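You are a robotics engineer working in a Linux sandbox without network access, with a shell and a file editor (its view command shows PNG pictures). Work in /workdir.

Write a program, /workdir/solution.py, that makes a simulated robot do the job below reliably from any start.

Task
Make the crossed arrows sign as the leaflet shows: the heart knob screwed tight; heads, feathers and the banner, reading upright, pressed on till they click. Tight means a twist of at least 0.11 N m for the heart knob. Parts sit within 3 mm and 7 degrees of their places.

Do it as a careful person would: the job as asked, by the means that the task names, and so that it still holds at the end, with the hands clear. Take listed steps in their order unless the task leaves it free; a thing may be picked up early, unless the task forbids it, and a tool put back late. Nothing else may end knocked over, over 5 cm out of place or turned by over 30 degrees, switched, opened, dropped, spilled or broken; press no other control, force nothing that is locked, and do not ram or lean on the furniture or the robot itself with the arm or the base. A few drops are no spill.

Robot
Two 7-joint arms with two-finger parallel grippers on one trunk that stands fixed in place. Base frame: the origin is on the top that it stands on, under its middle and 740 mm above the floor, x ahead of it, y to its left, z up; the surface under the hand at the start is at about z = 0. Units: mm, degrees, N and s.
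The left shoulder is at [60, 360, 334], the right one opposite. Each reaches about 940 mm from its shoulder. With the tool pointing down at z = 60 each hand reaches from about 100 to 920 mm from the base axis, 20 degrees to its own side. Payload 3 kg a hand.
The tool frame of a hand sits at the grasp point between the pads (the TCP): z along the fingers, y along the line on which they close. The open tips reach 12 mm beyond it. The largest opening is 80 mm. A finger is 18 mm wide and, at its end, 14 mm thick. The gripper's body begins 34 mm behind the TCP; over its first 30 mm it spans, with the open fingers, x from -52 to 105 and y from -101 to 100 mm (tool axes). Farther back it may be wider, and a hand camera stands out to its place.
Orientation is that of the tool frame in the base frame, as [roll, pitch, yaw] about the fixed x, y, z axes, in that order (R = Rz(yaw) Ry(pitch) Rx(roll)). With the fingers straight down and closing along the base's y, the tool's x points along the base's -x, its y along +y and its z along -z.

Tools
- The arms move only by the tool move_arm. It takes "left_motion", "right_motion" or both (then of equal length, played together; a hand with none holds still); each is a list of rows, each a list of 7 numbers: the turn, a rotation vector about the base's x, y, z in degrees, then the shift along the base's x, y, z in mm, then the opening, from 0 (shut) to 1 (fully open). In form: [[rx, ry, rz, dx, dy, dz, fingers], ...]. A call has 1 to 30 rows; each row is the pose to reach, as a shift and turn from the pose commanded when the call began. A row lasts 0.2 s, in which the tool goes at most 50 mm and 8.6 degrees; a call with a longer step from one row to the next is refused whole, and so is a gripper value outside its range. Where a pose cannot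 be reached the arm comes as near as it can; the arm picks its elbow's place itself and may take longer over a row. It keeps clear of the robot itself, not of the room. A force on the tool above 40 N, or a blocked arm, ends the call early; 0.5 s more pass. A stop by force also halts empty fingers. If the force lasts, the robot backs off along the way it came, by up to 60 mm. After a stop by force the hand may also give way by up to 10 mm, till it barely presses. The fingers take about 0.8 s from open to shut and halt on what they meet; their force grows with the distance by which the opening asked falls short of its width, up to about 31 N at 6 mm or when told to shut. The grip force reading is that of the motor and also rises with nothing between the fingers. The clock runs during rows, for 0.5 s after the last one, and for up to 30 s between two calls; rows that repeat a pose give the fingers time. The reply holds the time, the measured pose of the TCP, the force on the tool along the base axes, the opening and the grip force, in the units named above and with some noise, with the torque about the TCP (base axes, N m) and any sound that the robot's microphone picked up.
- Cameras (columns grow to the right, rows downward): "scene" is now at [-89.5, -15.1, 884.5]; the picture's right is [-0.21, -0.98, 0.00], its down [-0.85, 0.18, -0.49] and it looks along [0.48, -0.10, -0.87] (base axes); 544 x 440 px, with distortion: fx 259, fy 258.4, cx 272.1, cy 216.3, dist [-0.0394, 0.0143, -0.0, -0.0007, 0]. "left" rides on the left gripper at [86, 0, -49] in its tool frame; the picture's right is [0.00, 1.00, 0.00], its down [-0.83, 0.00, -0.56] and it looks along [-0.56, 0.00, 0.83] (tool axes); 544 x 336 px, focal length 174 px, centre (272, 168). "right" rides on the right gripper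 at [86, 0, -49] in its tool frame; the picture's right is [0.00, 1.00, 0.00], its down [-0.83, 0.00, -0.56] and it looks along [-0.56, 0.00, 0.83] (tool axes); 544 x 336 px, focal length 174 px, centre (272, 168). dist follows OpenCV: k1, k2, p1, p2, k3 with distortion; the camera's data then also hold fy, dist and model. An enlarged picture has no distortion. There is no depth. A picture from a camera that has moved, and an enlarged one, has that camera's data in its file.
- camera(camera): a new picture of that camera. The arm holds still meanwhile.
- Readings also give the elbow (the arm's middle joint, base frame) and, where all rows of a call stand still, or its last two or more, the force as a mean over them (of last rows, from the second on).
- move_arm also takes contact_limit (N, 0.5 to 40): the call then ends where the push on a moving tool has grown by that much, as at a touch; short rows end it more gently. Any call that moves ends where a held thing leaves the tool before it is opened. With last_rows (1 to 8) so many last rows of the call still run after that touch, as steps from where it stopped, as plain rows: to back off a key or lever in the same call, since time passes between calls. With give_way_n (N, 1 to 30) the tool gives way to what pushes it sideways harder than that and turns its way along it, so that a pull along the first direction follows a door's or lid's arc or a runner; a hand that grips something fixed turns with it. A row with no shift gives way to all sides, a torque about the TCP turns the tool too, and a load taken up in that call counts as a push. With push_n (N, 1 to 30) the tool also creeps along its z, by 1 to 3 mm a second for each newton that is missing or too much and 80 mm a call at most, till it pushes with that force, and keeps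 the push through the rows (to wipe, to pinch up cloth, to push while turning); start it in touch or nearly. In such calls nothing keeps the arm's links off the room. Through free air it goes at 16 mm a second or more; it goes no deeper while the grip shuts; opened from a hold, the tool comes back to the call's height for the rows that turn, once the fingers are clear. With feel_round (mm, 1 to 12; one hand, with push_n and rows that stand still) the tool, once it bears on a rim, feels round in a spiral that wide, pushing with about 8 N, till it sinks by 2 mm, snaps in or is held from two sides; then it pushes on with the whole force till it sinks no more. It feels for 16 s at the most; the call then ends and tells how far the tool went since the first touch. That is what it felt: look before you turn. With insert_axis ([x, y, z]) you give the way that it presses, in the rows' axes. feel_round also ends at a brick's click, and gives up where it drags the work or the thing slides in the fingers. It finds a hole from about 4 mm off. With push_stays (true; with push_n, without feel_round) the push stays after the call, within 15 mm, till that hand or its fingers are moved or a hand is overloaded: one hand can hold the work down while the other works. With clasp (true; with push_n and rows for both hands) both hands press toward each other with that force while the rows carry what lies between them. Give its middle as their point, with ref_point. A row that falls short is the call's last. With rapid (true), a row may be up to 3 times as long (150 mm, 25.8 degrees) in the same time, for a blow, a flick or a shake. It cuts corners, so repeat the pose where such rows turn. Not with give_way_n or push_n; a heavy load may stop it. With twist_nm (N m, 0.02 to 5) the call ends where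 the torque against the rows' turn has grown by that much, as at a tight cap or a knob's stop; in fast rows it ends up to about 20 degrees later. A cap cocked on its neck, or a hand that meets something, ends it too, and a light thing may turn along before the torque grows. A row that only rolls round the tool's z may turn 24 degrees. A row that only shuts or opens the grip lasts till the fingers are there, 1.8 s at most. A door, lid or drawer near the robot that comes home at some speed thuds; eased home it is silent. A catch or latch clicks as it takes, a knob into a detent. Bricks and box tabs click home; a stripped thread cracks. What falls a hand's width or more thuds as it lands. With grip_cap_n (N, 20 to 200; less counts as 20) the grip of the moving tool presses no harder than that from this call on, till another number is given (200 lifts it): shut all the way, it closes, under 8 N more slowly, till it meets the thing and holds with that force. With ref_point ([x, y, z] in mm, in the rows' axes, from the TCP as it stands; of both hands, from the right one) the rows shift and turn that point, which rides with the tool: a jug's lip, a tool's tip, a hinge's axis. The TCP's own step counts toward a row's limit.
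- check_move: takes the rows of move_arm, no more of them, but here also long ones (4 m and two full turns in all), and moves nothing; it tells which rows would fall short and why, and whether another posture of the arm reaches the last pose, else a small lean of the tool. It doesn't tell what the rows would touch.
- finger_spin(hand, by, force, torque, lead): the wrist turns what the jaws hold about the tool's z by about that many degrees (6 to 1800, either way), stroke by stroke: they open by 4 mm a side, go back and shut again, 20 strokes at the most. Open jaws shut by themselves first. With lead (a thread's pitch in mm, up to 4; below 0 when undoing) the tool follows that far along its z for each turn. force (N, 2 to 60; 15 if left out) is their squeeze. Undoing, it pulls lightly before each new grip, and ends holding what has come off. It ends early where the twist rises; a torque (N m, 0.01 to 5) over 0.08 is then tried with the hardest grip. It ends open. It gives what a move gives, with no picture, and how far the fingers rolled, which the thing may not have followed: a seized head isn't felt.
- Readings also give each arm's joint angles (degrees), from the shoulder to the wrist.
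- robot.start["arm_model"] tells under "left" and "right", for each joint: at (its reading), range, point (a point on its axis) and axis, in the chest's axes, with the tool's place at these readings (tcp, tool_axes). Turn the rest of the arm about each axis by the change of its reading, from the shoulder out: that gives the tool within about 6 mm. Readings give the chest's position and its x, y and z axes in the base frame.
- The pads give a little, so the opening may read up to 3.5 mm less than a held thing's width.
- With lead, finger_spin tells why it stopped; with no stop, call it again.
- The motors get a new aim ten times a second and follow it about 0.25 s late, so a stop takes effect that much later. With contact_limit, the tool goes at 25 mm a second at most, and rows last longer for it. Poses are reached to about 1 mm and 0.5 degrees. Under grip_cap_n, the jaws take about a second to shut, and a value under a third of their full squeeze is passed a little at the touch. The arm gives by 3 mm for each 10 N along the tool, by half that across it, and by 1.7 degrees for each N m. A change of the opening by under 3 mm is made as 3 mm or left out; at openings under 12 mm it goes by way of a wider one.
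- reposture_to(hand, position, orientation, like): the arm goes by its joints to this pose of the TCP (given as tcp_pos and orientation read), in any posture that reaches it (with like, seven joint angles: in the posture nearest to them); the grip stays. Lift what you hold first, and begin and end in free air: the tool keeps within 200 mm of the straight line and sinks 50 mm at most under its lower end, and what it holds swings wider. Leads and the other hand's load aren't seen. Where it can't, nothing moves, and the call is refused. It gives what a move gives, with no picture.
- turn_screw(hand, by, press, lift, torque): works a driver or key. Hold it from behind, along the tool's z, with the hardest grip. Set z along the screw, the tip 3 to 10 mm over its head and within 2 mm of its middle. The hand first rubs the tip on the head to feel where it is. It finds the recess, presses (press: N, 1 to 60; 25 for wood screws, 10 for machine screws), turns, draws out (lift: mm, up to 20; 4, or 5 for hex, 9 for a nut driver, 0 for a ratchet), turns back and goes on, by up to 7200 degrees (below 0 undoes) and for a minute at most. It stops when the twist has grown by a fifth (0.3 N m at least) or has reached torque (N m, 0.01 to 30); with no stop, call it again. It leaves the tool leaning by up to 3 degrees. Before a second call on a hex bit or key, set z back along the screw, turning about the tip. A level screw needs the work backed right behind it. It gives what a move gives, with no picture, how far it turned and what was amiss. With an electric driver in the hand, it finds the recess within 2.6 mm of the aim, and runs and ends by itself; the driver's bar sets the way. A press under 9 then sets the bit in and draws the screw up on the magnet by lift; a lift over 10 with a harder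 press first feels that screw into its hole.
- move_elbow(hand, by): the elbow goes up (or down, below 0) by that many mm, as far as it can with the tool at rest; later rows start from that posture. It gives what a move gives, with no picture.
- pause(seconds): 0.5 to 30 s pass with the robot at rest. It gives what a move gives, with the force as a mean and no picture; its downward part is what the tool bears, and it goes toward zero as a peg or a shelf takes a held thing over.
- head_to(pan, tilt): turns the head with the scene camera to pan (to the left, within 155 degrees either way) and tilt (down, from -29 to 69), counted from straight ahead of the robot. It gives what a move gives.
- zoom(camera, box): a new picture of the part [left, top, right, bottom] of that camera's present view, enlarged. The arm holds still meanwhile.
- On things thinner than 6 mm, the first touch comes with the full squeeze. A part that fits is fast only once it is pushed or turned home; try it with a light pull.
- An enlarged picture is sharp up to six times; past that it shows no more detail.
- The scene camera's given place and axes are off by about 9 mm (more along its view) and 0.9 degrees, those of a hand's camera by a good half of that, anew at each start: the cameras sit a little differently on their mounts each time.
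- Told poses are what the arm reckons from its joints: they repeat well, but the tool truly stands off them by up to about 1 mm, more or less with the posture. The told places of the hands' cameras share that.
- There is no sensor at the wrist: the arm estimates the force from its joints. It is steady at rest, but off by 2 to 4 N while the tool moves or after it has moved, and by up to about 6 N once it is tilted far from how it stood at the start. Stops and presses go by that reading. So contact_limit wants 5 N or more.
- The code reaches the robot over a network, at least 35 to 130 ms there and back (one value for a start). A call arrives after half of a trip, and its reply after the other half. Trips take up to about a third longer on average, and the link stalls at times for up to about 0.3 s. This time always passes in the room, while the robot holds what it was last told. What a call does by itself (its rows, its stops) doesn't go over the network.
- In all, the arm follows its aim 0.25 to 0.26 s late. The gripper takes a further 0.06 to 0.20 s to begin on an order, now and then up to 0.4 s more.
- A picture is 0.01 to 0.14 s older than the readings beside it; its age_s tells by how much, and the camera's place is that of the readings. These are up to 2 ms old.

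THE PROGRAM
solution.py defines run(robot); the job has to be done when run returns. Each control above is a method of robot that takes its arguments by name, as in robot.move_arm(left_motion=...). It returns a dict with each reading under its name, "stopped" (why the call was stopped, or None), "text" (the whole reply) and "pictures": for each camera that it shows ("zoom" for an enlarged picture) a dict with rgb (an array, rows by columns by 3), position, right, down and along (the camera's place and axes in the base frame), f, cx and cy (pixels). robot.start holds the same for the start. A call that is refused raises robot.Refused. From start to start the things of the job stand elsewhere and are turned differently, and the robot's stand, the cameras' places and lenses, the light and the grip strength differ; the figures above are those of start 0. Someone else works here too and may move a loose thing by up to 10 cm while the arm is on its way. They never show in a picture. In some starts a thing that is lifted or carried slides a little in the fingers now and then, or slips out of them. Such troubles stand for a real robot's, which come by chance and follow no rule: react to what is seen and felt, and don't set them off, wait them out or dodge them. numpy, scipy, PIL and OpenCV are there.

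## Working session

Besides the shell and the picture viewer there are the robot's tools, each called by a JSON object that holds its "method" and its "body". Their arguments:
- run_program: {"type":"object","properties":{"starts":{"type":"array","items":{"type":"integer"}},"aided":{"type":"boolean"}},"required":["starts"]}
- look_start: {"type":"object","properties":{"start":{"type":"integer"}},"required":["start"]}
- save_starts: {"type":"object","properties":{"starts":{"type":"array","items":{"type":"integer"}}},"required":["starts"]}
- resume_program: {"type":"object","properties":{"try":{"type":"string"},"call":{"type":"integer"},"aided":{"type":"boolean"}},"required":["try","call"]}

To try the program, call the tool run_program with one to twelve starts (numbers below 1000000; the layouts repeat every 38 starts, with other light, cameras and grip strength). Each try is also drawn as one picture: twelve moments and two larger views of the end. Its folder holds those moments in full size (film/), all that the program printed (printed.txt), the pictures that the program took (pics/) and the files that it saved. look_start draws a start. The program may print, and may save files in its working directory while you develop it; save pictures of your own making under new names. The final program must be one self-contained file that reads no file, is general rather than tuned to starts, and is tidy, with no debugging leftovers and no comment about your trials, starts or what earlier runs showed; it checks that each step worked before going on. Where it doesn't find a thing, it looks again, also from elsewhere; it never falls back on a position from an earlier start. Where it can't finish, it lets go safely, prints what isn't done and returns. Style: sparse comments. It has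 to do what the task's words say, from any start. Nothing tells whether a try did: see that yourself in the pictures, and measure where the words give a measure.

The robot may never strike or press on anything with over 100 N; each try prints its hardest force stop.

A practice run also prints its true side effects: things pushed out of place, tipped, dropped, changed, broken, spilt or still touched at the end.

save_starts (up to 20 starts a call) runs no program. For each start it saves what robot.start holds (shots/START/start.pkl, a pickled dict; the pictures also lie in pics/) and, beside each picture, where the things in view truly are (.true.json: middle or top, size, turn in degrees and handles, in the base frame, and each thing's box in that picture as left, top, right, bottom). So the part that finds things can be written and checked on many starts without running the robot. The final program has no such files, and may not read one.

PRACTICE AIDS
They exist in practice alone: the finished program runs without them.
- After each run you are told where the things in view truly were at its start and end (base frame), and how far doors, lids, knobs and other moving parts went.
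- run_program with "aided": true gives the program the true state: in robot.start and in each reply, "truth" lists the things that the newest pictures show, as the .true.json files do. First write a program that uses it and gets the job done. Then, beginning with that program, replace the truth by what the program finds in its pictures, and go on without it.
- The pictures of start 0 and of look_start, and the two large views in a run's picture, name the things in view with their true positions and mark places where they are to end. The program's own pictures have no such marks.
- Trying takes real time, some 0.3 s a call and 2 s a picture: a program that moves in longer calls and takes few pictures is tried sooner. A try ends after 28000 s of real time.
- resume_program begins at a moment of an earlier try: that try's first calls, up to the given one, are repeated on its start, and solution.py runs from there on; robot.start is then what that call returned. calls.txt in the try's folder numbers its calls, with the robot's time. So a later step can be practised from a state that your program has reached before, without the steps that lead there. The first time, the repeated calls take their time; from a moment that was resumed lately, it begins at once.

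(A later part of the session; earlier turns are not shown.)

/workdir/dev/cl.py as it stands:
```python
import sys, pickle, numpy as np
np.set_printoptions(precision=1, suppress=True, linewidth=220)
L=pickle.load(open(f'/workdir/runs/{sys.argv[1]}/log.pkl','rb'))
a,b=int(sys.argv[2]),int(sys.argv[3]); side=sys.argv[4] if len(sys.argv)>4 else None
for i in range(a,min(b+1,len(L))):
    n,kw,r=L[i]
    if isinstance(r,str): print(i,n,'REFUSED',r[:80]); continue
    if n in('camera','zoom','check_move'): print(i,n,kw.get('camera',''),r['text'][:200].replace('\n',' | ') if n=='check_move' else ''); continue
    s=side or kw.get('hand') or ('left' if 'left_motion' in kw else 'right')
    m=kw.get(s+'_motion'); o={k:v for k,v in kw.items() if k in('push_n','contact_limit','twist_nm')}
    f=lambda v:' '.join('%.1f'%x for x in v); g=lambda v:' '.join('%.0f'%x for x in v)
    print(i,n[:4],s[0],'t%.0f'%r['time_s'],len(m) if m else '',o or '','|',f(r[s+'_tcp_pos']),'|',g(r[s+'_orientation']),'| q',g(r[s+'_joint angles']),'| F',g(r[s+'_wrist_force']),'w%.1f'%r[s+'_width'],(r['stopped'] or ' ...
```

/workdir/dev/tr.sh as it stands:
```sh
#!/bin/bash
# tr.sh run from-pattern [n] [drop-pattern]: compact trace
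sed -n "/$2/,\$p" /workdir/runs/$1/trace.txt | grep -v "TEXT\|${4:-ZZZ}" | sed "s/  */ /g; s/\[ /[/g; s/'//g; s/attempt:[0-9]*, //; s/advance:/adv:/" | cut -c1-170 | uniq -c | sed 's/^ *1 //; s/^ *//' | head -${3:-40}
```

```bash
cd /workdir; cat > dev/sb.sh <<'EOF'
#!/bin/bash
# sb.sh run [n]: setbacks of a run
grep -A1 "Setback\|STOP\|REFUSED\|^==\|slid\|DROP" /workdir/runs/$1/trace.txt | grep "Setback\|STOP\|REFUSED\|^==\|slid\|DROP\| at [0-9]" | sed "s/  */ /g; s/'//g; s/\[ /[/g; s/Setback: /SB /; s/advance:/adv:/; s/; the commanded pose is now the measured one//; s/(the readings are from after the stop)//; s/it found no way there; nothing moved//; s/reposture_to/repo/" | awk '/^ at /{printf "%s",$0; next}{printf "\n%s",$0}' | cut -c1-210 | uniq -c | sed 's/^ *1 //; s/^ *//' | head -${2:-30}; echo
EOF
chmod +x dev/sb.sh; for r in 45 79 65 35 66; do echo "--- $r"; dev/sb.sh 032_start$r 18; done; tail -12 runs/032_start60/trace.txt | cut -c1-150; grep -h "twist\|on stud" runs/032_*/trace.txt | sed 's/  */ /g'
```

```text
--- 45

== white shaft call 18
== brown shaft call 79
== heart knob call 136
== white head call 320
== brown head call 363
== white feather call 401
SB the seat of the white feather is not to be seen. at 429 [adv:1810, attach:1594, line_up:1563]
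== brown feather call 482
== banner call 536
SB the right arm cannot bring its load there. at 555 [adv:1810, attach:1594, line_up:1546, carry:934]

--- 79

== white shaft call 19
== brown shaft call 78
== heart knob call 142
== white head call 323
slid white head [15. -26. 0. 0. 0. 0.] [10.4 -20.3 -8.7 -359.9 -0.2 0. ] [0.3 -3.3 -1.9]
slid white head [15. -26. 0. 0. 0. 0.] [14.9 -25.6 -3. 0. 0.1 0. ] [1.6 -0.2 -2.1]
STOP 426 move_arm stopped in row 4 (right hand): the arm was blocked (arm near the robots body)
SB the right hand did not arrive (stopped in row 4 (right hand): the arm was blocked (arm near the robots body)). at 426 [adv:1807, take:1466, go:823]
REFUSED 445 repo [391. -587. 124.] [4. 2. -49. 160. -64. 1. -151.] 
REFUSED 446 repo [441. -561. 135.] [-16. 2. -12. 151. 1. 27. -168.] 
REFUSED 448 repo [441. -561. 135.] [-39. 2. 11. 151. -1. 27. -166.] 
REFUSED 449 repo [441. -561. 135.] [4. 3. -32. 151. 3. 27. -169.] 
REFUSED 450 repo [441. -561. 135.] [-74. 3. 45. 151. -5. 27. -163.] 
SB the right arm found no way. at 450 [adv:1810, attach:1594, line_up:1546, carry:936, travel:911]
REFUSED 451 repo [319. -678. 129.] [31. -34. -98. 155. -97. 25. -161.] 
REFUSED 452 repo [319. -678. 129.] [34. -26. -100. 155. -95. 18. -160.] 
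== brown head call 530

--- 65

== white shaft call 15
== brown shaft call 84
== heart knob call 127
STOP 140 move_arm stopped in row 1 (right hand): the force on the tool passed its limit at 40 N ; the commanded pose is now the me
SB the heart knob is not held as it should be. at 140 [adv:1807, take:1475, clasp:1486, check_grip:1491]
11 SB the heart knob or its seat is out of reach. at 148 [adv:1794]

--- 35

== white shaft call 16
== brown shaft call 73
== heart knob call 169
SB the heart knob no longer lies as it did. at 177 [adv:1807, take:1470]
== white head call 364
12 SB the white head or its seat is out of reach. at 383 [adv:1794]

--- 66

== white shaft call 16
SB the white shaft no longer lies as it did. at 37 [adv:1807, take:1470]
== brown shaft call 82
SB the right arm cannot move that way. at 126 [adv:1810, attach:1606, let_go:1516, rise:827, go:819, glide:795, inch:799, follow:815]
SB the right arm cannot move that way. at 126 [recover:1831, rise:827, go:819, glide:795, inch:799, follow:815]
== heart knob call 159
SB the knob is not yet down. at 241 [adv:1810, attach:1602, screw:1710]
== white head call 388
STOP 407 repo stopped (right hand): the held thing left the tool
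SB the right arm was stopped (stopped (right hand): the held thing left the tool). at 407 [adv:1810, attach:1594, line_up:1546, carry:926, swing_level:954, swing:892]
== brown head call 451
== white feather call 496
REFUSED 518 repo [265. -461. 135.] [66. 16. -103. 158. -147. -29. 76.] 
REFUSED 519 repo [265. -461. 135.] [63. 21. -103. 160. -139. -32. 67.] 
REFUSED 520 repo [265. -461. 135.] [71. 9. -104. 156. -161. -27. 94.] 
REFUSED 521 repo [265. -461. 135.] [-115. -16. 77. 158. -146. -30. 76.] 
REFUSED 522 repo [265. -461. 135.] [-112. -12. 77. 157. -154. -28. 85.] 

    ramp = np.maximum(0.89 * (self.foot[self.cells(x, y + side)[1]] - x) + 0.45 * z, z - 275)
                                        ~~~~~~~~~~^^^^^^^^^^^^^
  File "solution.py", line 519, in cells
    return tuple(np.round((value - first) / self.CELL).astype(int).clip(0, size - 1)
                 for value, first, size in zip((x, y), self.GRID[0, 0], self.table.shape))
  File "solution.py", line 519, in <genexpr>
    return tuple(np.round((value - first) / self.CELL).astype(int).clip(0, size - 1)
                 ~~~~~~~~~~~~~~~~~~~~~~~~~~~~~~~~~~~~~~~~~~~~~~~~~~~~~~^^^^^^^^^^^^^
    if type(min) is int and min <= np.iinfo(a.dtype).min:
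                                   ~~~~~~~~^^^^^^^^^
RecursionError: maximum recursion depth exceeded
 twist [64. 49.] [-5.6 3. 17. ] 42.4
 on stud [ 1.2 -0.2 30.4 0.1 0.1 1.8] 0.99
 twist [50. 73.] [-3. 3.5 19.9] 42.3
 on stud [ 0.6 0.5 31.2 -0.1 -0. 1.7] 0.95
 twist [27. 32.] [-0.9 3.1 24. ] 42.8
 on stud [-1. 0.1 36.2 0.1 -0.1 -6.4] 0.99
 on stud [ 0.4 0.4 36.3 -0.1 0.1 -6.5] 0.99
 twist [15. 21.] [-3.8 -0.1 18.8] 42.5
 twist [17. 18.] [-4.1 0.5 18. ] 42.5
 twist [50. 64.] [-2. -2.6 14.6] 42.8
 on stud [-1. 1.2 31.3 0. -0.2 0.6] 0.97
 twist [44. 46.] [-5.6 0.1 13.4] 42.2
 on stud [-0.5 0.5 31.5 -0.1 0. 1.6] 0.97
```

```bash
cd /workdir; grep -n "File" runs/032_start60/trace.txt | head -3; python3 dev/cl.py 032_start79 422 427; python3 dev/cl.py 032_start79 440 447;  python3 dev/cl.py 032_start66 512 519; python3 dev/cl.py 032_start66 123 127; python3 dev/cl.py 032_start65 131 141; dev/tr.sh 032_start65 "== heart" 8; dev/tr.sh 032_start66 "== heart" 14 "fit\|held\|off\|knob \[\|track"
```

```text
43:  File "solution.py", line 545, in clearance
46:  File "solution.py", line 519, in cells
49:  File "solution.py", line 519, in <genexpr>
422 camera right 
423 zoom right 
424 move r t547 2  | 103.8 -571.7 104.1 | -180 -0 -143 | q -2 13 -88 161 -143 -22 18 | F 0 -1 -2 w54.2  
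425 check_move  every row is in reach
426 move r t549 4  | 103.2 -570.5 71.6 | 180 -0 -145 | q -26 15 -67 164 -129 -17 3 | F -1 -2 -2 w54.2 stopped in row 4 (right hand): the arm was blocked 
427 repo r t550   | 103.2 -570.3 79.4 | -180 0 -146 | q -21 14 -72 163 -132 -18 7 | F 0 -2 -3 w54.2  
440 move r t569 2  | 103.1 -570.5 13.4 | -180 0 34 | q -93 20 -2 160 -137 -1 -172 | F -0 -2 -1 w43.4  
441 check_move  every row is in reach
442 move r t571 7  | 103.0 -570.0 80.3 | -180 0 34 | q -34 10 -55 160 -149 -16 -153 | F 0 -3 -2 w43.4  
443 check_move  every row is in reach
444 move r t573 3  | 103.6 -570.3 135.0 | -180 0 34 | q 28 10 -114 159 -158 -27 -140 | F 1 -1 -2 w43.4  
445 reposture_to REFUSED it found no way there; nothing moved
446 reposture_to REFUSED it found no way there; nothing moved
447 repo r t576   | 298.3 -675.4 128.8 | 163 -13 -1 | q -3 8 -65 156 -88 -12 -155 | F -0 -2 -1 w43.4  
512 move r t651 2  | 420.0 -188.3 14.4 | -180 0 167 | q -83 -46 124 145 82 37 -17 | F 0 -0 2 w43.2  
513 check_move  every row is in reach
514 move r t653 7  | 420.1 -188.6 79.5 | -180 0 167 | q -71 -39 108 150 69 39 -9 | F -1 0 -0 w43.2  
515 check_move  every row is in reach
516 move r t655 3  | 419.8 -188.5 135.5 | -180 0 167 | q -58 -37 91 152 59 45 -3 | F -0 0 -0 w43.2  
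517 repo r t659   | 534.9 -330.3 243.3 | -172 29 -175 | q 4 -10 -5 155 -44 8 37 | F -1 0 1 w43.2  
518 reposture_to REFUSED it found no way there; nothing moved
519 reposture_to REFUSED it found no way there; nothing moved
123 move r t155 2  | 317.9 -402.4 32.5 | -180 0 -54 | q 81 32 -63 167 95 29 -200 | F 1 -1 2 w25.9  
124 repo r t156   | 318.0 -402.3 37.9 | -180 0 -53 | q 80 28 -63 167 92 26 -199 | F -0 0 1 w25.9  
125 repo r t156   | 317.8 -402.4 48.6 | -180 0 -54 | q 82 22 -66 169 85 21 -195 | F -2 -1 -1 w25.9  
126 repo r t157   | 317.7 -402.7 54.1 | -180 0 -53 | q 83 19 -69 170 81 19 -192 | F -0 1 -1 w25.9  
127 repo r t159   | 318.3 -402.4 61.7 | -180 0 -54 | q 96 31 -79 170 85 31 -192 | F -1 0 0 w25.9  
131 zoom right 
132 move r t166 2  | 500.4 -407.8 115.9 | 180 0 -134 | q -11 7 4 148 -1 25 -52 | F 1 -0 -0 w53.2  
133 check_move  every row is in reach
134 move r t168 4  | 499.1 -406.3 54.5 | 180 0 -134 | q -6 18 0 147 0 15 -52 | F 1 -0 1 w53.2  
135 zoom right 
136 check_move  every row is in reach
137 move r t168 1  | 498.5 -406.6 49.8 | 180 0 -134 | q -6 18 0 147 0 14 -52 | F -1 -1 2 w53.2  
138 check_move  every row is in reach
139 move r t172 17 {'contact_limit': 8} | 498.7 -406.7 26.0 | 180 0 -134 | q -6 23 0 146 0 11 -52 | F -0 -1 0 w53.2  
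140 move r t174 2  | 498.2 -406.5 26.5 | 180 0 -134 | q -6 22 0 146 0 11 -52 | F -1 -1 1 w25.4 stopped in row 1 (right hand): the force on the to 
141 move r t175 2  | 498.2 -406.5 26.5 | 180 0 -134 | q -6 22 0 146 0 11 -52 | F -1 -1 0 w52.2  
== heart knob call 127
saw heart knob [509.3 -402.4 0. 0. 0. 90.6] 0.98 1.0
fit heart knob [0.2 0.3 -0.5 0. 0. 0.1] 1.0
STOP 140 move_arm stopped in row 1 (right hand): the force on the tool passed its limit at 40 N (the readings are from after the stop); the commanded pose is now the me
Setback: the heart knob is not held as it should be.
at 140 [adv:1807, take:1475, clasp:1486, check_grip:1491]
saw heart knob [512.2 -390.3 0. 0. 0. 83.8] 0.99 1.0
Setback: the heart knob or its seat is out of reach.
== heart knob call 159
grip heart knob right 18 42.5 [0.1 0.2 0.4 0. 0.2 0.2] [0. -0.6 2.7] [-5. 30. -54. 161. 88. 24. -88.]
short 0.26 [-0.8 2.1 1.7] [0.3 0.2 0.2 -0. 0.1 -0. ] 168.1
turn 4 [12. 2. -1. 15. -4.] [-3.5 2.7 11.6] [91. 38. -78. 168. 86. 37. 75.]
turn 7 [-15. -3. -2. -21. 12. 9. 19. 22.] [0.7 -0.2 14.8] [90. 33. -76. 168. 85. 32. 77.]
twist [27. 32.] [-0.9 3.1 24. ] 42.8
on stud [-1. 0.1 36.2 0.1 -0.1 -6.4] 0.99
Setback: the knob is not yet down.
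at 241 [adv:1810, attach:1602, screw:1710]
saw sign [328.1 -418.5 0. 0. 0. -8.4] 0.71 0.92
on stud [0.4 0.4 36.3 -0.1 0.1 -6.5] 0.99
turn 6 [20. 14. 8. 3. 8. -6. 10.] [-0.4 1.5 10.6] [-37. 19. 34. 150. 144. -18. 82.]
turn 1 [9. 10.] [-0.7 -2.9 8.1] [-28. 18. 22. 148. 156. -17. 115.]
turn 7 [0. 14. 2. 1. 6. -9. 1. 5.] [-1.1 -2.9 10. ] [-29. 18. 23. 148. 156. -17. 115.]
```

```bash
cd /workdir; python3 dev/cl.py 032_start79 330 362 | grep -v "check_move\|camera\|zoom" | cut -c1-150; cat runs/03[012]*/trace.txt | grep -o "STOP.*" | sed 's/STOP [0-9]* //; s/row [0-9]*//; s/at [0-9]* N//' | cut -c1-110 | sort | uniq -c; grep "saw white head" runs/032_start79/trace.txt | head -4
```

```text
340 repo r t445   | 347.1 -834.6 235.7 | 170 6 -99 | q -8 21 -54 114 14 64 -150 | F -1 -2 1 w63.2  
341 repo r t446   | 349.7 -717.8 179.0 | 158 -13 -144 | q 25 41 -77 125 27 73 -104 | F 1 -2 -1 w63.2  
342 repo r t448   | 179.3 -538.8 114.5 | -180 -45 132 | q 44 60 -83 155 45 88 -48 | F 1 -2 -2 w63.2  
345 move r t451 2  | 179.4 -538.9 114.4 | -180 -45 132 | q 44 60 -83 155 45 88 -48 | F 1 -2 -2 w0.0  
347 move r t452 5  | 138.9 -482.2 41.3 | -180 -45 132 | q 45 59 -67 163 60 78 -50 | F 1 -2 -0 w0.0  
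349 repo r t453   | 139.0 -482.2 40.1 | -180 -45 132 | q 44 57 -66 163 60 77 -49 | F 2 -2 -1 w0.0  
350 repo r t454   | 138.8 -482.2 37.3 | -180 -45 132 | q 44 59 -66 163 61 78 -50 | F 2 -3 -1 w0.0  
351 repo r t455   | 139.0 -482.2 34.4 | -180 -45 132 | q 44 60 -65 162 62 78 -50 | F 0 -3 -0 w0.0  
352 repo r t456   | 139.2 -481.9 31.4 | -180 -45 132 | q 43 60 -64 162 62 78 -50 | F -0 -2 -1 w0.0  
353 repo r t457   | 138.9 -482.2 28.6 | -180 -45 132 | q 43 61 -64 162 63 79 -51 | F -1 -3 1 w0.0  
354 repo r t457   | 139.1 -481.8 25.6 | -180 -45 132 | q 43 61 -63 162 64 78 -51 | F 0 -3 1 w0.0  
355 repo r t458   | 139.1 -482.0 25.1 | -180 -45 132 | q 43 62 -63 162 64 78 -51 | F 0 -2 3 w0.0  
357 move r t461 10 {'push_n': 10} | 138.4 -481.5 24.9 | 180 -45 132 | q 43 61 -63 162 64 78 -51 | F 2 -3 9 w0.0  
359 move r t463 9 {'push_n': 10} | 148.8 -501.8 16.2 | -180 -45 132 | q 38 63 -62 158 63 78 -51 | F 0 -3 -2 w0.0  
361 move r t464 1  | 148.2 -501.5 31.4 | 180 -45 132 | q 40 62 -65 159 61 79 -51 | F 0 -4 -1 w0.0  
      1 move_arm stopped in  (right hand): the arm was blocked (arm near the robot's body); the commanded pose is now 
     21 move_arm stopped in  (right hand): the force on the tool passed its limit  (the readings are from after the st
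      1 move_arm stopped in  (right hand): the held thing left the tool; the commanded pose is now the measured one
     18 pause stopped (right hand): the force on the tool passed its limit  (the readings are from after the stop); th
      1 reposture_to stopped (right hand): the force on the tool passed its limit  (the readings are from after the st
      4 reposture_to stopped (right hand): the held thing left the tool; the commanded pose is now the measured one
   saw white head [ 140.2 -449.4   -3.     0.6   -0.2   41.4] 0.96 0.99
   saw white head [ 142.5 -455.8    0.     0.     0.    41.6] 0.97 0.99
   saw white head [ 142.3 -458.8    0.     0.     0.    41.6] 0.98 1.0
   saw white head [ 143.1 -457.9    0.     0.     0.    36.4] 0.96 1.0
```

```bash
cd /workdir; dev/tr.sh 032_start79 "== white head" 22 "held\|off"; python3 dev/cl.py 032_start79 372 402 | grep -v "check_move\|camera\|zoom" | cut -c1-150 | sed -n '5,16p'
```

```text
== white head call 323
saw sign [383.6 -512. 0. 0. 0. -85.7] 0.75 0.86
saw white head [142.5 -455.8 0. 0. 0. 41.6] 0.97 0.99
saw white head [142.3 -458.8 0. 0. 0. 41.6] 0.98 1.0
fit white head [0. -0. 0.2 0. 0. 0.2] 1.0
slid white head [15. -26. 0. 0. 0. 0.] [10.4 -20.3 -8.7 -359.9 -0.2 0. ] [0.3 -3.3 -1.9]
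saw white head [143.1 -457.9 0. 0. 0. 36.4] 0.96 1.0
saw white head [143.1 -457.9 0. 0. 0. 36.4] 0.97 0.99
fit white head [-0.1 0.4 0.1 0. -0. 0.2] 1.0
slid white head [15. -26. 0. 0. 0. 0.] [14.9 -25.6 -3. 0. 0.1 0. ] [1.6 -0.2 -2.1]
saw white head [143.9 -459.6 0. 0. 0. 36.7] 0.96 1.0
fit white head [0. 0.3 0. -0. 0. 0.1] 1.0
grip white head right 21 54.2 [-0. 0.1 -0.3 0. 0. 0.2] [1.7 -3.2 0.3] [50. 71. -62. 162. 73. 90. -50.]
saw white head [119.2 -559.5 0. 0. 0. 34. ] 0.95 1.0
STOP 426 move_arm stopped in row 4 (right hand): the arm was blocked (arm near the robots body); the commanded pose is now the measured one
Setback: the right hand did not arrive (stopped in row 4 (right hand): the arm was blocked (arm near the robots body); the commanded pose is now the measured one).
at 426 [adv:1807, take:1466, go:823]
saw white head [119.8 -559.6 0. 0. 0. 34. ] 0.93 0.98
fit white head [0.2 -0.1 -0.2 -0. 0. -0. ] 1.0
grip white head right 6 43.4 [-0.1 -0. 0.6 0.1 0. -0.1] [-0.1 -2. -1.1] [-93. 20. -2. 160. -137. -1. -172.]
REFUSED 445 reposture_to [391. -587. 124.] [4. 2. -49. 160. -64. 1. -151.] it found no way there; nothing moved
REFUSED 446 reposture_to [441. -561. 135.] [-16. 2. -12. 151. 1. 27. -168.] it found no way there; nothing moved
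377 repo r t495   | 138.0 -480.0 28.8 | 180 -45 157 | q 64 73 -62 164 69 82 -64 | F 4 -0 0 w0.0  
378 repo r t496   | 138.1 -479.8 25.8 | 180 -45 157 | q 65 75 -61 163 70 84 -64 | F 2 -0 -0 w0.0  
379 repo r t496   | 137.9 -479.8 25.0 | 180 -45 157 | q 65 75 -61 163 70 84 -64 | F 1 -1 2 w0.0  
380 repo r t497   | 138.0 -480.1 25.0 | 180 -45 157 | q 63 72 -61 163 69 80 -63 | F 2 -0 9 w0.0  
381 repo r t498   | 139.9 -483.5 24.9 | 180 -45 156 | q 60 69 -61 163 66 78 -63 | F -3 2 11 w0.0  
382 repo r t499   | 146.7 -492.8 24.9 | 179 -45 157 | q 58 70 -62 161 66 78 -63 | F 6 0 11 w0.0  
383 repo r t500   | 150.4 -501.3 21.8 | 180 -45 157 | q 57 72 -61 160 66 78 -64 | F -0 -3 1 w0.0  
384 repo r t501   | 152.9 -505.7 22.0 | 180 -45 157 | q 56 73 -62 159 66 79 -65 | F 2 -0 -2 w0.0  
386 move r t501 1  | 152.9 -505.7 37.2 | 180 -45 157 | q 58 72 -65 160 63 80 -64 | F 2 -2 -2 w0.0  
388 move r t503 4  | 175.6 -540.3 110.1 | 180 -45 157 | q 58 74 -80 158 50 86 -67 | F 1 -2 -1 w0.0  
391 move r t506 2  | 175.9 -540.5 109.9 | 180 -45 157 | q 57 74 -80 157 50 87 -67 | F 0 -2 -2 w65.1  
393 move r t508 7  | 145.0 -459.1 45.2 | -180 -45 127 | q 54 70 -69 164 69 93 -49 | F 0 -2 -1 w65.1  
```

```bash
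cd /workdir; ls; ls dev dev/src; wc -l dev/src/*.py; cat dev/mk.sh; cat dev/x8.py
```

```text
__pycache__
dev
pics
runs
shots
solution.py
start0
dev:
cl.py
dbg.py
ed.py
fv.py
geo.py
kin0.py
lib0.py
m0.png
m1.png
m2.png
m2.py
m3.png
m3.py
mk.sh
mont.py
pk.py
pre0.py
replay.py
rp.py
sb.sh
src
src_030
survey.py
t1.py
t10.py
t11.py
t12.py
t13.py
t14.py
t15.py
t16.py
t17.py
t18.py
t19.py
t2.py
t20.py
t21.py
t22.py
t23.py
t24.py
t25.py
t26.py
t27.py
t28.py
t29.py
t3.py
t30.py
t31.py
t32.py
t33.py
t34.py
t35.py
t36.py
t37.py
t38.py
t39.py
t4.py
t40.py
t41.py
t42.py
t43.py
t44.py
t45.py
t46.py
t5.py
t6.py
t7.py
t8.py
t9.py
tr.sh
v.png
v2.png
vis.py
x1.py
x10.py
x2.py
x3.py
x4.py
x5.py
x6.py
x7.py
x8.py
x9.py

dev/src:
a_geom.py
b_shapes.py
c_fit.py
d_find.py
e_arm.py
f_drive.py
g_look.py
h_job.py
   97 dev/src/a_geom.py
  110 dev/src/b_shapes.py
  147 dev/src/c_fit.py
  128 dev/src/d_find.py
  166 dev/src/e_arm.py
  335 dev/src/f_drive.py
  281 dev/src/g_look.py
  627 dev/src/h_job.py
 1891 total
#!/bin/bash
# mk.sh tail.py : solution.py = src + debug hooks + tail
cd /workdir; cat dev/src/[a-z]_*.py dev/dbg.py "$1" > solution.py; python3 -m py_compile solution.py


import sys as _sys, io as _io
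_run = run
def run(robot):
    robot=Spy(robot); out=_sys.stdout; buf=_io.StringIO(); _sys.stdout=buf; t0=_tm.process_time()
    try: _run(robot)
    except Exception: _tb.print_exc(limit=-4,file=buf)
    _sys.stdout=out; t=buf.getvalue(); open('trace.txt','w').write(t); print(t.splitlines()[-1][:100],'setbacks',t.count('Setback'),'calls',robot.n,'cpu %.0f'%(_tm.process_time()-t0))
    dump()
```

```bash
cd /workdir; cat dev/src/e_arm.py
```

```text
# ---------------------------------------------------------------- arms

LINKS = [(0, 333, 0), (0, 0, -90), (0, 316, 90), (82.5, 0, 90), (-82.5, 384, -90), (0, 0, 90), (88, 0, 90)]
SENSE = {'right': np.array([1, 1, 1, -1, 1, -1, 1]), 'left': np.array([-1, 1, -1, -1, -1, -1, -1])}
ZERO = {'right': np.array([0, 0, 0, 0, 0, 180, 45]), 'left': np.array([0, 0, 0, 0, 0, 180, -45])}
# Spheres that cover an arm: link (7 is the tool, 8 its fingers, 9 its load), centre, radius.
BALLS = np.array([
    (0, -1, -30, 0, 56), (0, -2, -76, -14, 53), (0, -9, -9, -109, 54), (0, -1, -2, -171, 57),
    (1, -4, 0, 31, 58), (1, 2, -8, 80, 48), (1, 0, -110, 0, 56), (1, 0, -170, 0, 56),
    (2, 0, 0, -60, 52), (2, 0, 0, -100, 58), (2, 80, 60, 0, 52), (2, 86, 21, 3, 57),
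    (3, 0, 0, 20, 52), (3, 0, 0, 65, 55), (3, -80, 95, 0, 54), (3, -80, 62, -5, 50),
    (4, -2, -3, -219, 54), (4, -1, 44, -180, 41), (4, 0, 77, -128, 29), (4, -2, 78, -76, 38), (4, -3, 77, -3, 47), (4, -2, 45, -1, 49),
    (5, 2, 1, 3, 48), (5, 86, 38, 0, 41), (5, 87, -14, -1, 44), (6, 3, -1, 75, 47), (6, 35, 33, 83, 20),
    (7, 0, -79, -50, 27), (7, 2, -76, -101, 26), (7, 2, 80, -53, 26), (7, 2, 81, -97, 24),
    *[(7, 0, y, z, 22) for y in (-42, 0, 42) for z in (-56, -95)],
    (7, 91, 0, -72, 24), (7, 55, 0, -85, 18), (7, -33, -2, -58, 25),
    *[(8, 0, y, z, 12) for y in (-36, 36) for z in (1, -22)], *[(9, 0, 0, 0, 0)] * 3], float)
BALL_LINK = BALLS[:, 0].astype(int)
MAST = np.array([(0, 0, 15, 52), (35, 0, 40, 36), (35, 0, 90, 36), *[(5 - 0.13 * z, 0, z, 38) for z in range(100, 950, 50)]])


def gaps(a, b):
    """The least gap between two sets of spheres, for each posture."""
    return (norm(a[..., :, None, :3] - b[..., None, :, :3], axis=-1) - a[..., :, None, 3] - b[..., None, :, 3]).min((-1, -2))


class Room:
    """The bare table, the walls, and the foot of the leaflets that lean toward the one ahead. Unseen, they count as near."""
    CELL, LEFT = 4.0, 620
    GRID = lattice((-40, -1000), (800, 640), CELL)

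    def __init__(self):
        self.table = np.zeros(self.GRID.shape[:2], bool)
        self.wall, self.foot = 670.0, np.full(self.GRID.shape[1], 450.0)

    def cells(self, x, y):
        return tuple(np.round((value - first) / self.CELL).astype(int).clip(0, size - 1)
                     for value, first, size in zip((x, y), self.GRID[0, 0], self.table.shape))

    def bare(self, points):
        return self.table[self.cells(points[..., 0], points[..., 1])]

    def survey(self, views, doubt=30):
        self.table = sample(views, self.GRID)[0][..., TABLE] > 0.5
        far = (ndimage.binary_opening(self.table, np.ones((4, 4))) * self.GRID[..., 0]).max(0)
        if (far > 400).any():
            wall = np.percentile(far[far > 400], 85)
            far = ndimage.median_filter(np.where(far > 400, far, wall), 13)
            self.wall, self.foot = wall - doubt - 10, ndimage.minimum_filter(far, int(2 * doubt / self.CELL)) - doubt

    def update(self, view):
        """Takes in a calibrated picture: the foot gives way as far as bare table is seen."""
        found, seen = sample([view], self.GRID, 0.5)
        self.table[seen] = found[seen, TABLE] > 0.5
        beyond = self.GRID[..., 0] > self.foot
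        self.foot += self.CELL * (np.cumprod(~beyond | (seen & self.table), 0) * beyond).sum(0)
        self.wall = max(self.wall, ndimage.minimum_filter(self.foot, 25).max() - 35)

    def clearance(self, balls):
        x, y, z, r = np.moveaxis(balls, -1, 0)
        gap = np.minimum(self.wall - x, self.LEFT - y)
        for side in (0, -10, 10, -20, 20, -35, 35, -55, 55):
            ramp = np.maximum(0.89 * (self.foot[self.cells(x, y + side)[1]] - x) + 0.45 * z, z - 275)
            gap = np.minimum(gap, np.hypot(np.maximum(ramp, 0), side) if side else ramp)
        return (gap - r).min(-1)


class Chain:
    """Kinematics and clearances of one arm."""

    def __init__(self, side, start, room):
        model, chest = start['arm_model'][side], np.array(start['chest position'], float)
        self.side, self.room = side, room
        self.shoulder = np.array(model['point'][0]) + chest
        self.low, self.high = np.array(model['range'], float).T
        self.flange = np.eye(4)
        tcp = np.eye(4)
        tcp[:3, :3], tcp[:3, 3] = np.transpose(model['tool_axes']), np.array(model['tcp']) + chest
        self.flange = inv(self.frames(model['at'])[0, 6]) @ tcp
        foot = [(0, 1, 0, 71), (6, 7, 59, 67), (5, 6, 122, 69), (-78, 0, 46, 69), (-50, 56, 0, 43), (-52, -50, -2, 38)]
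        self.foot = np.array(foot) + (*self.shoulder[:2], 0, 0)
        self.spheres = BALLS[:, 1:].copy()

    def load(self, shape=None, in_hand=None):
        self.spheres[-3:] = 0
        if shape:
            reach = np.array([shape.low[0] + 16, 0, shape.high[0] - 16])
            self.spheres[-3:] = np.c_[apply(in_hand, np.c_[reach, [0] * 3, [7] * 3]), [shape.high[1] + 4] * 3]

    def frames(self, joints):
        q = np.radians(np.atleast_2d(joints) * SENSE[self.side] + ZERO[self.side])
        T, out = frame(*self.shoulder[:2], self.shoulder[2] - LINKS[0][1]), []
        for angle, (a, d, alpha) in zip(q.T, LINKS):
            turn = np.tile(frame(z=d), (len(q), 1, 1))
            turn[:, 0, 0] = turn[:, 1, 1] = np.cos(angle)
            turn[:, 1, 0], turn[:, 0, 1] = np.sin(angle), -np.sin(angle)
            T = T @ frame(a, roll=alpha) @ turn
            out.append(T)
        return np.stack(out + [T @ self.flange], 1)

    def solve(self, T, step=9.0):
        """All postures for a tool pose, about step degrees apart."""
        x7, y7, z7, p7 = (T @ inv(self.flange))[:3].T
        outward = p7 - self.shoulder
        q7 = np.radians(wrap(np.degrees(np.arctan2(-outward @ y7, outward @ x7)) + np.arange(0, 360, step / 12)))
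        x6 = np.outer(np.cos(q7), x7) - np.outer(np.sin(q7), y7)
        z6 = np.outer(np.sin(q7), x7) + np.outer(np.cos(q7), y7)
        reach = p7 - 88 * x6 - self.shoulder
        L, v = norm(reach, axis=1), unit(reach)
        a, b, da, db = np.hypot(316, 82.5), np.hypot(384, 82.5), np.arctan2(82.5, 316), np.arctan2(82.5, 384)
        found = []
        with np.errstate(invalid='ignore', divide='ignore'):
            q4 = np.arccos((a * a + b * b - L * L) / (2 * a * b)) - np.pi - da - db
            g = np.arccos((b * b + L * L - a * a) / (2 * b * L)) + db
            vx, vz = (v * x6).sum(1), v @ z7
            for wrist in (1, -1):
                t = np.arctan2(vx, vz) + wrist * np.arccos(np.cos(g) / np.hypot(vx, vz))
                z5 = np.cos(t)[:, None] * z7 + np.sin(t)[:, None] * x6
                x4 = unit(z5 * np.cos(g)[:, None] - v)
                q5 = np.arctan2((z6 * x4).sum(1), (z6 * np.cross(x4, z5)).sum(1))
                x3 = x4 * np.cos(q4)[:, None] - z5 * np.sin(q4)[:, None]
                z3 = x4 * np.sin(q4)[:, None] + z5 * np.cos(q4)[:, None]
                for shoulder in (1, -1):
                    q1 = np.arctan2(shoulder * z3[:, 1], shoulder * z3[:, 0])
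                    q2 = shoulder * np.arccos(z3[:, 2].clip(-1, 1))
                    z2 = np.c_[-np.sin(q1), np.cos(q1), 0 * q1]
                    q3 = np.arctan2((x3 * z2).sum(1), (x3 * np.cross(z2, z3)).sum(1))
                    found.append(np.c_[q1, q2, q3, q4, q5, (np.pi - t + 0.5) % (2 * np.pi) - 0.5, q7])
        q = (np.degrees(np.vstack(found)) - ZERO[self.side]) * SENSE[self.side]
        q = q[((q > self.low + 1) & (q < self.high - 1)).all(1)]
        along = np.cumsum(np.abs(np.diff(q, axis=0, prepend=q[:1])).max(1).clip(0, step))
        return q[np.unique(along // step, return_index=True)[1]]

    def balls(self, joints):
        F = self.frames(joints)[:, np.minimum(BALL_LINK, 7)]
        centres = np.einsum('nkij,kj->nki', F[..., :3, :3], self.spheres[:, :3]) + F[..., :3, 3]
        return np.concatenate([centres, np.broadcast_to(self.spheres[:, 3:], centres.shape[:2] + (1,))], -1)

    def clearances(self, joints, other):
        """Per posture: the gaps to the robot itself and to the room, and the height of the arm above its fingers."""
        balls = self.balls(joints)
        outer, body = balls[:, BALL_LINK >= 2], balls[:, (BALL_LINK >= 2) & (BALL_LINK < 9)]
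        outer[:, -3:, 2] = outer[:, -3:, 2].clip(70)
        own = np.min([gaps(body, np.vstack([self.foot, other])) - 27, gaps(body, MAST) + 10,
                      gaps(balls[:, 17:-3], balls[:, :8]) - 27, gaps(balls[:, BALL_LINK >= 7], balls[:, 14:22]),
                      gaps(balls[:, -3:], np.vstack([self.foot, MAST])) - 10, 0.6 * (gaps(balls[:, 16:22], other[4:8]) - 135)], 0)
        height = (balls[..., 2] - balls[..., 3] + 50 * (BALL_LINK >= 8))[:, BALL_LINK >= 2].min(1)
        return own, self.room.clearance(outer), height

    def dexterity(self, joints):
        """The Jacobian's least singular value. Where it is small, the force reading is wild."""
        F = self.frames(joints)
        axes, levers = F[:, :7, :3, 2], F[:, 7:, :3, 3] - F[:, :7, :3, 3]
        return np.linalg.svd(np.dstack([np.cross(axes, levers) / 300, axes]), compute_uv=False)[:, -1]

    def strain(self, joints, other):
        """How awkward each posture is; infinite where it collides."""
        own, room, height = self.clearances(joints, other)
        room = np.minimum(room, height + 4)
        slack = np.minimum(joints - self.low, self.high - joints)
        cost = (np.maximum(0, 1 - slack / 20) ** 2).sum(1) * 3 + ((joints[:, [2, 4]] / 90) ** 2).sum(1) * 0.5
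        cost += np.maximum(0, 1 - own / 25) ** 2 * 4 + 0.8 * np.maximum(0, 6 - own) + np.maximum(0, 1 - room / 30) ** 2 * 4
        cost += np.maximum(0, 1 - joints[:, 3] / 50) ** 2 * 10 + np.clip((0.13 - self.dexterity(joints)) / 0.05, 0, 1.3) ** 2 * 5
        return np.where((own > -2) & (room > 8), cost, np.inf)
```

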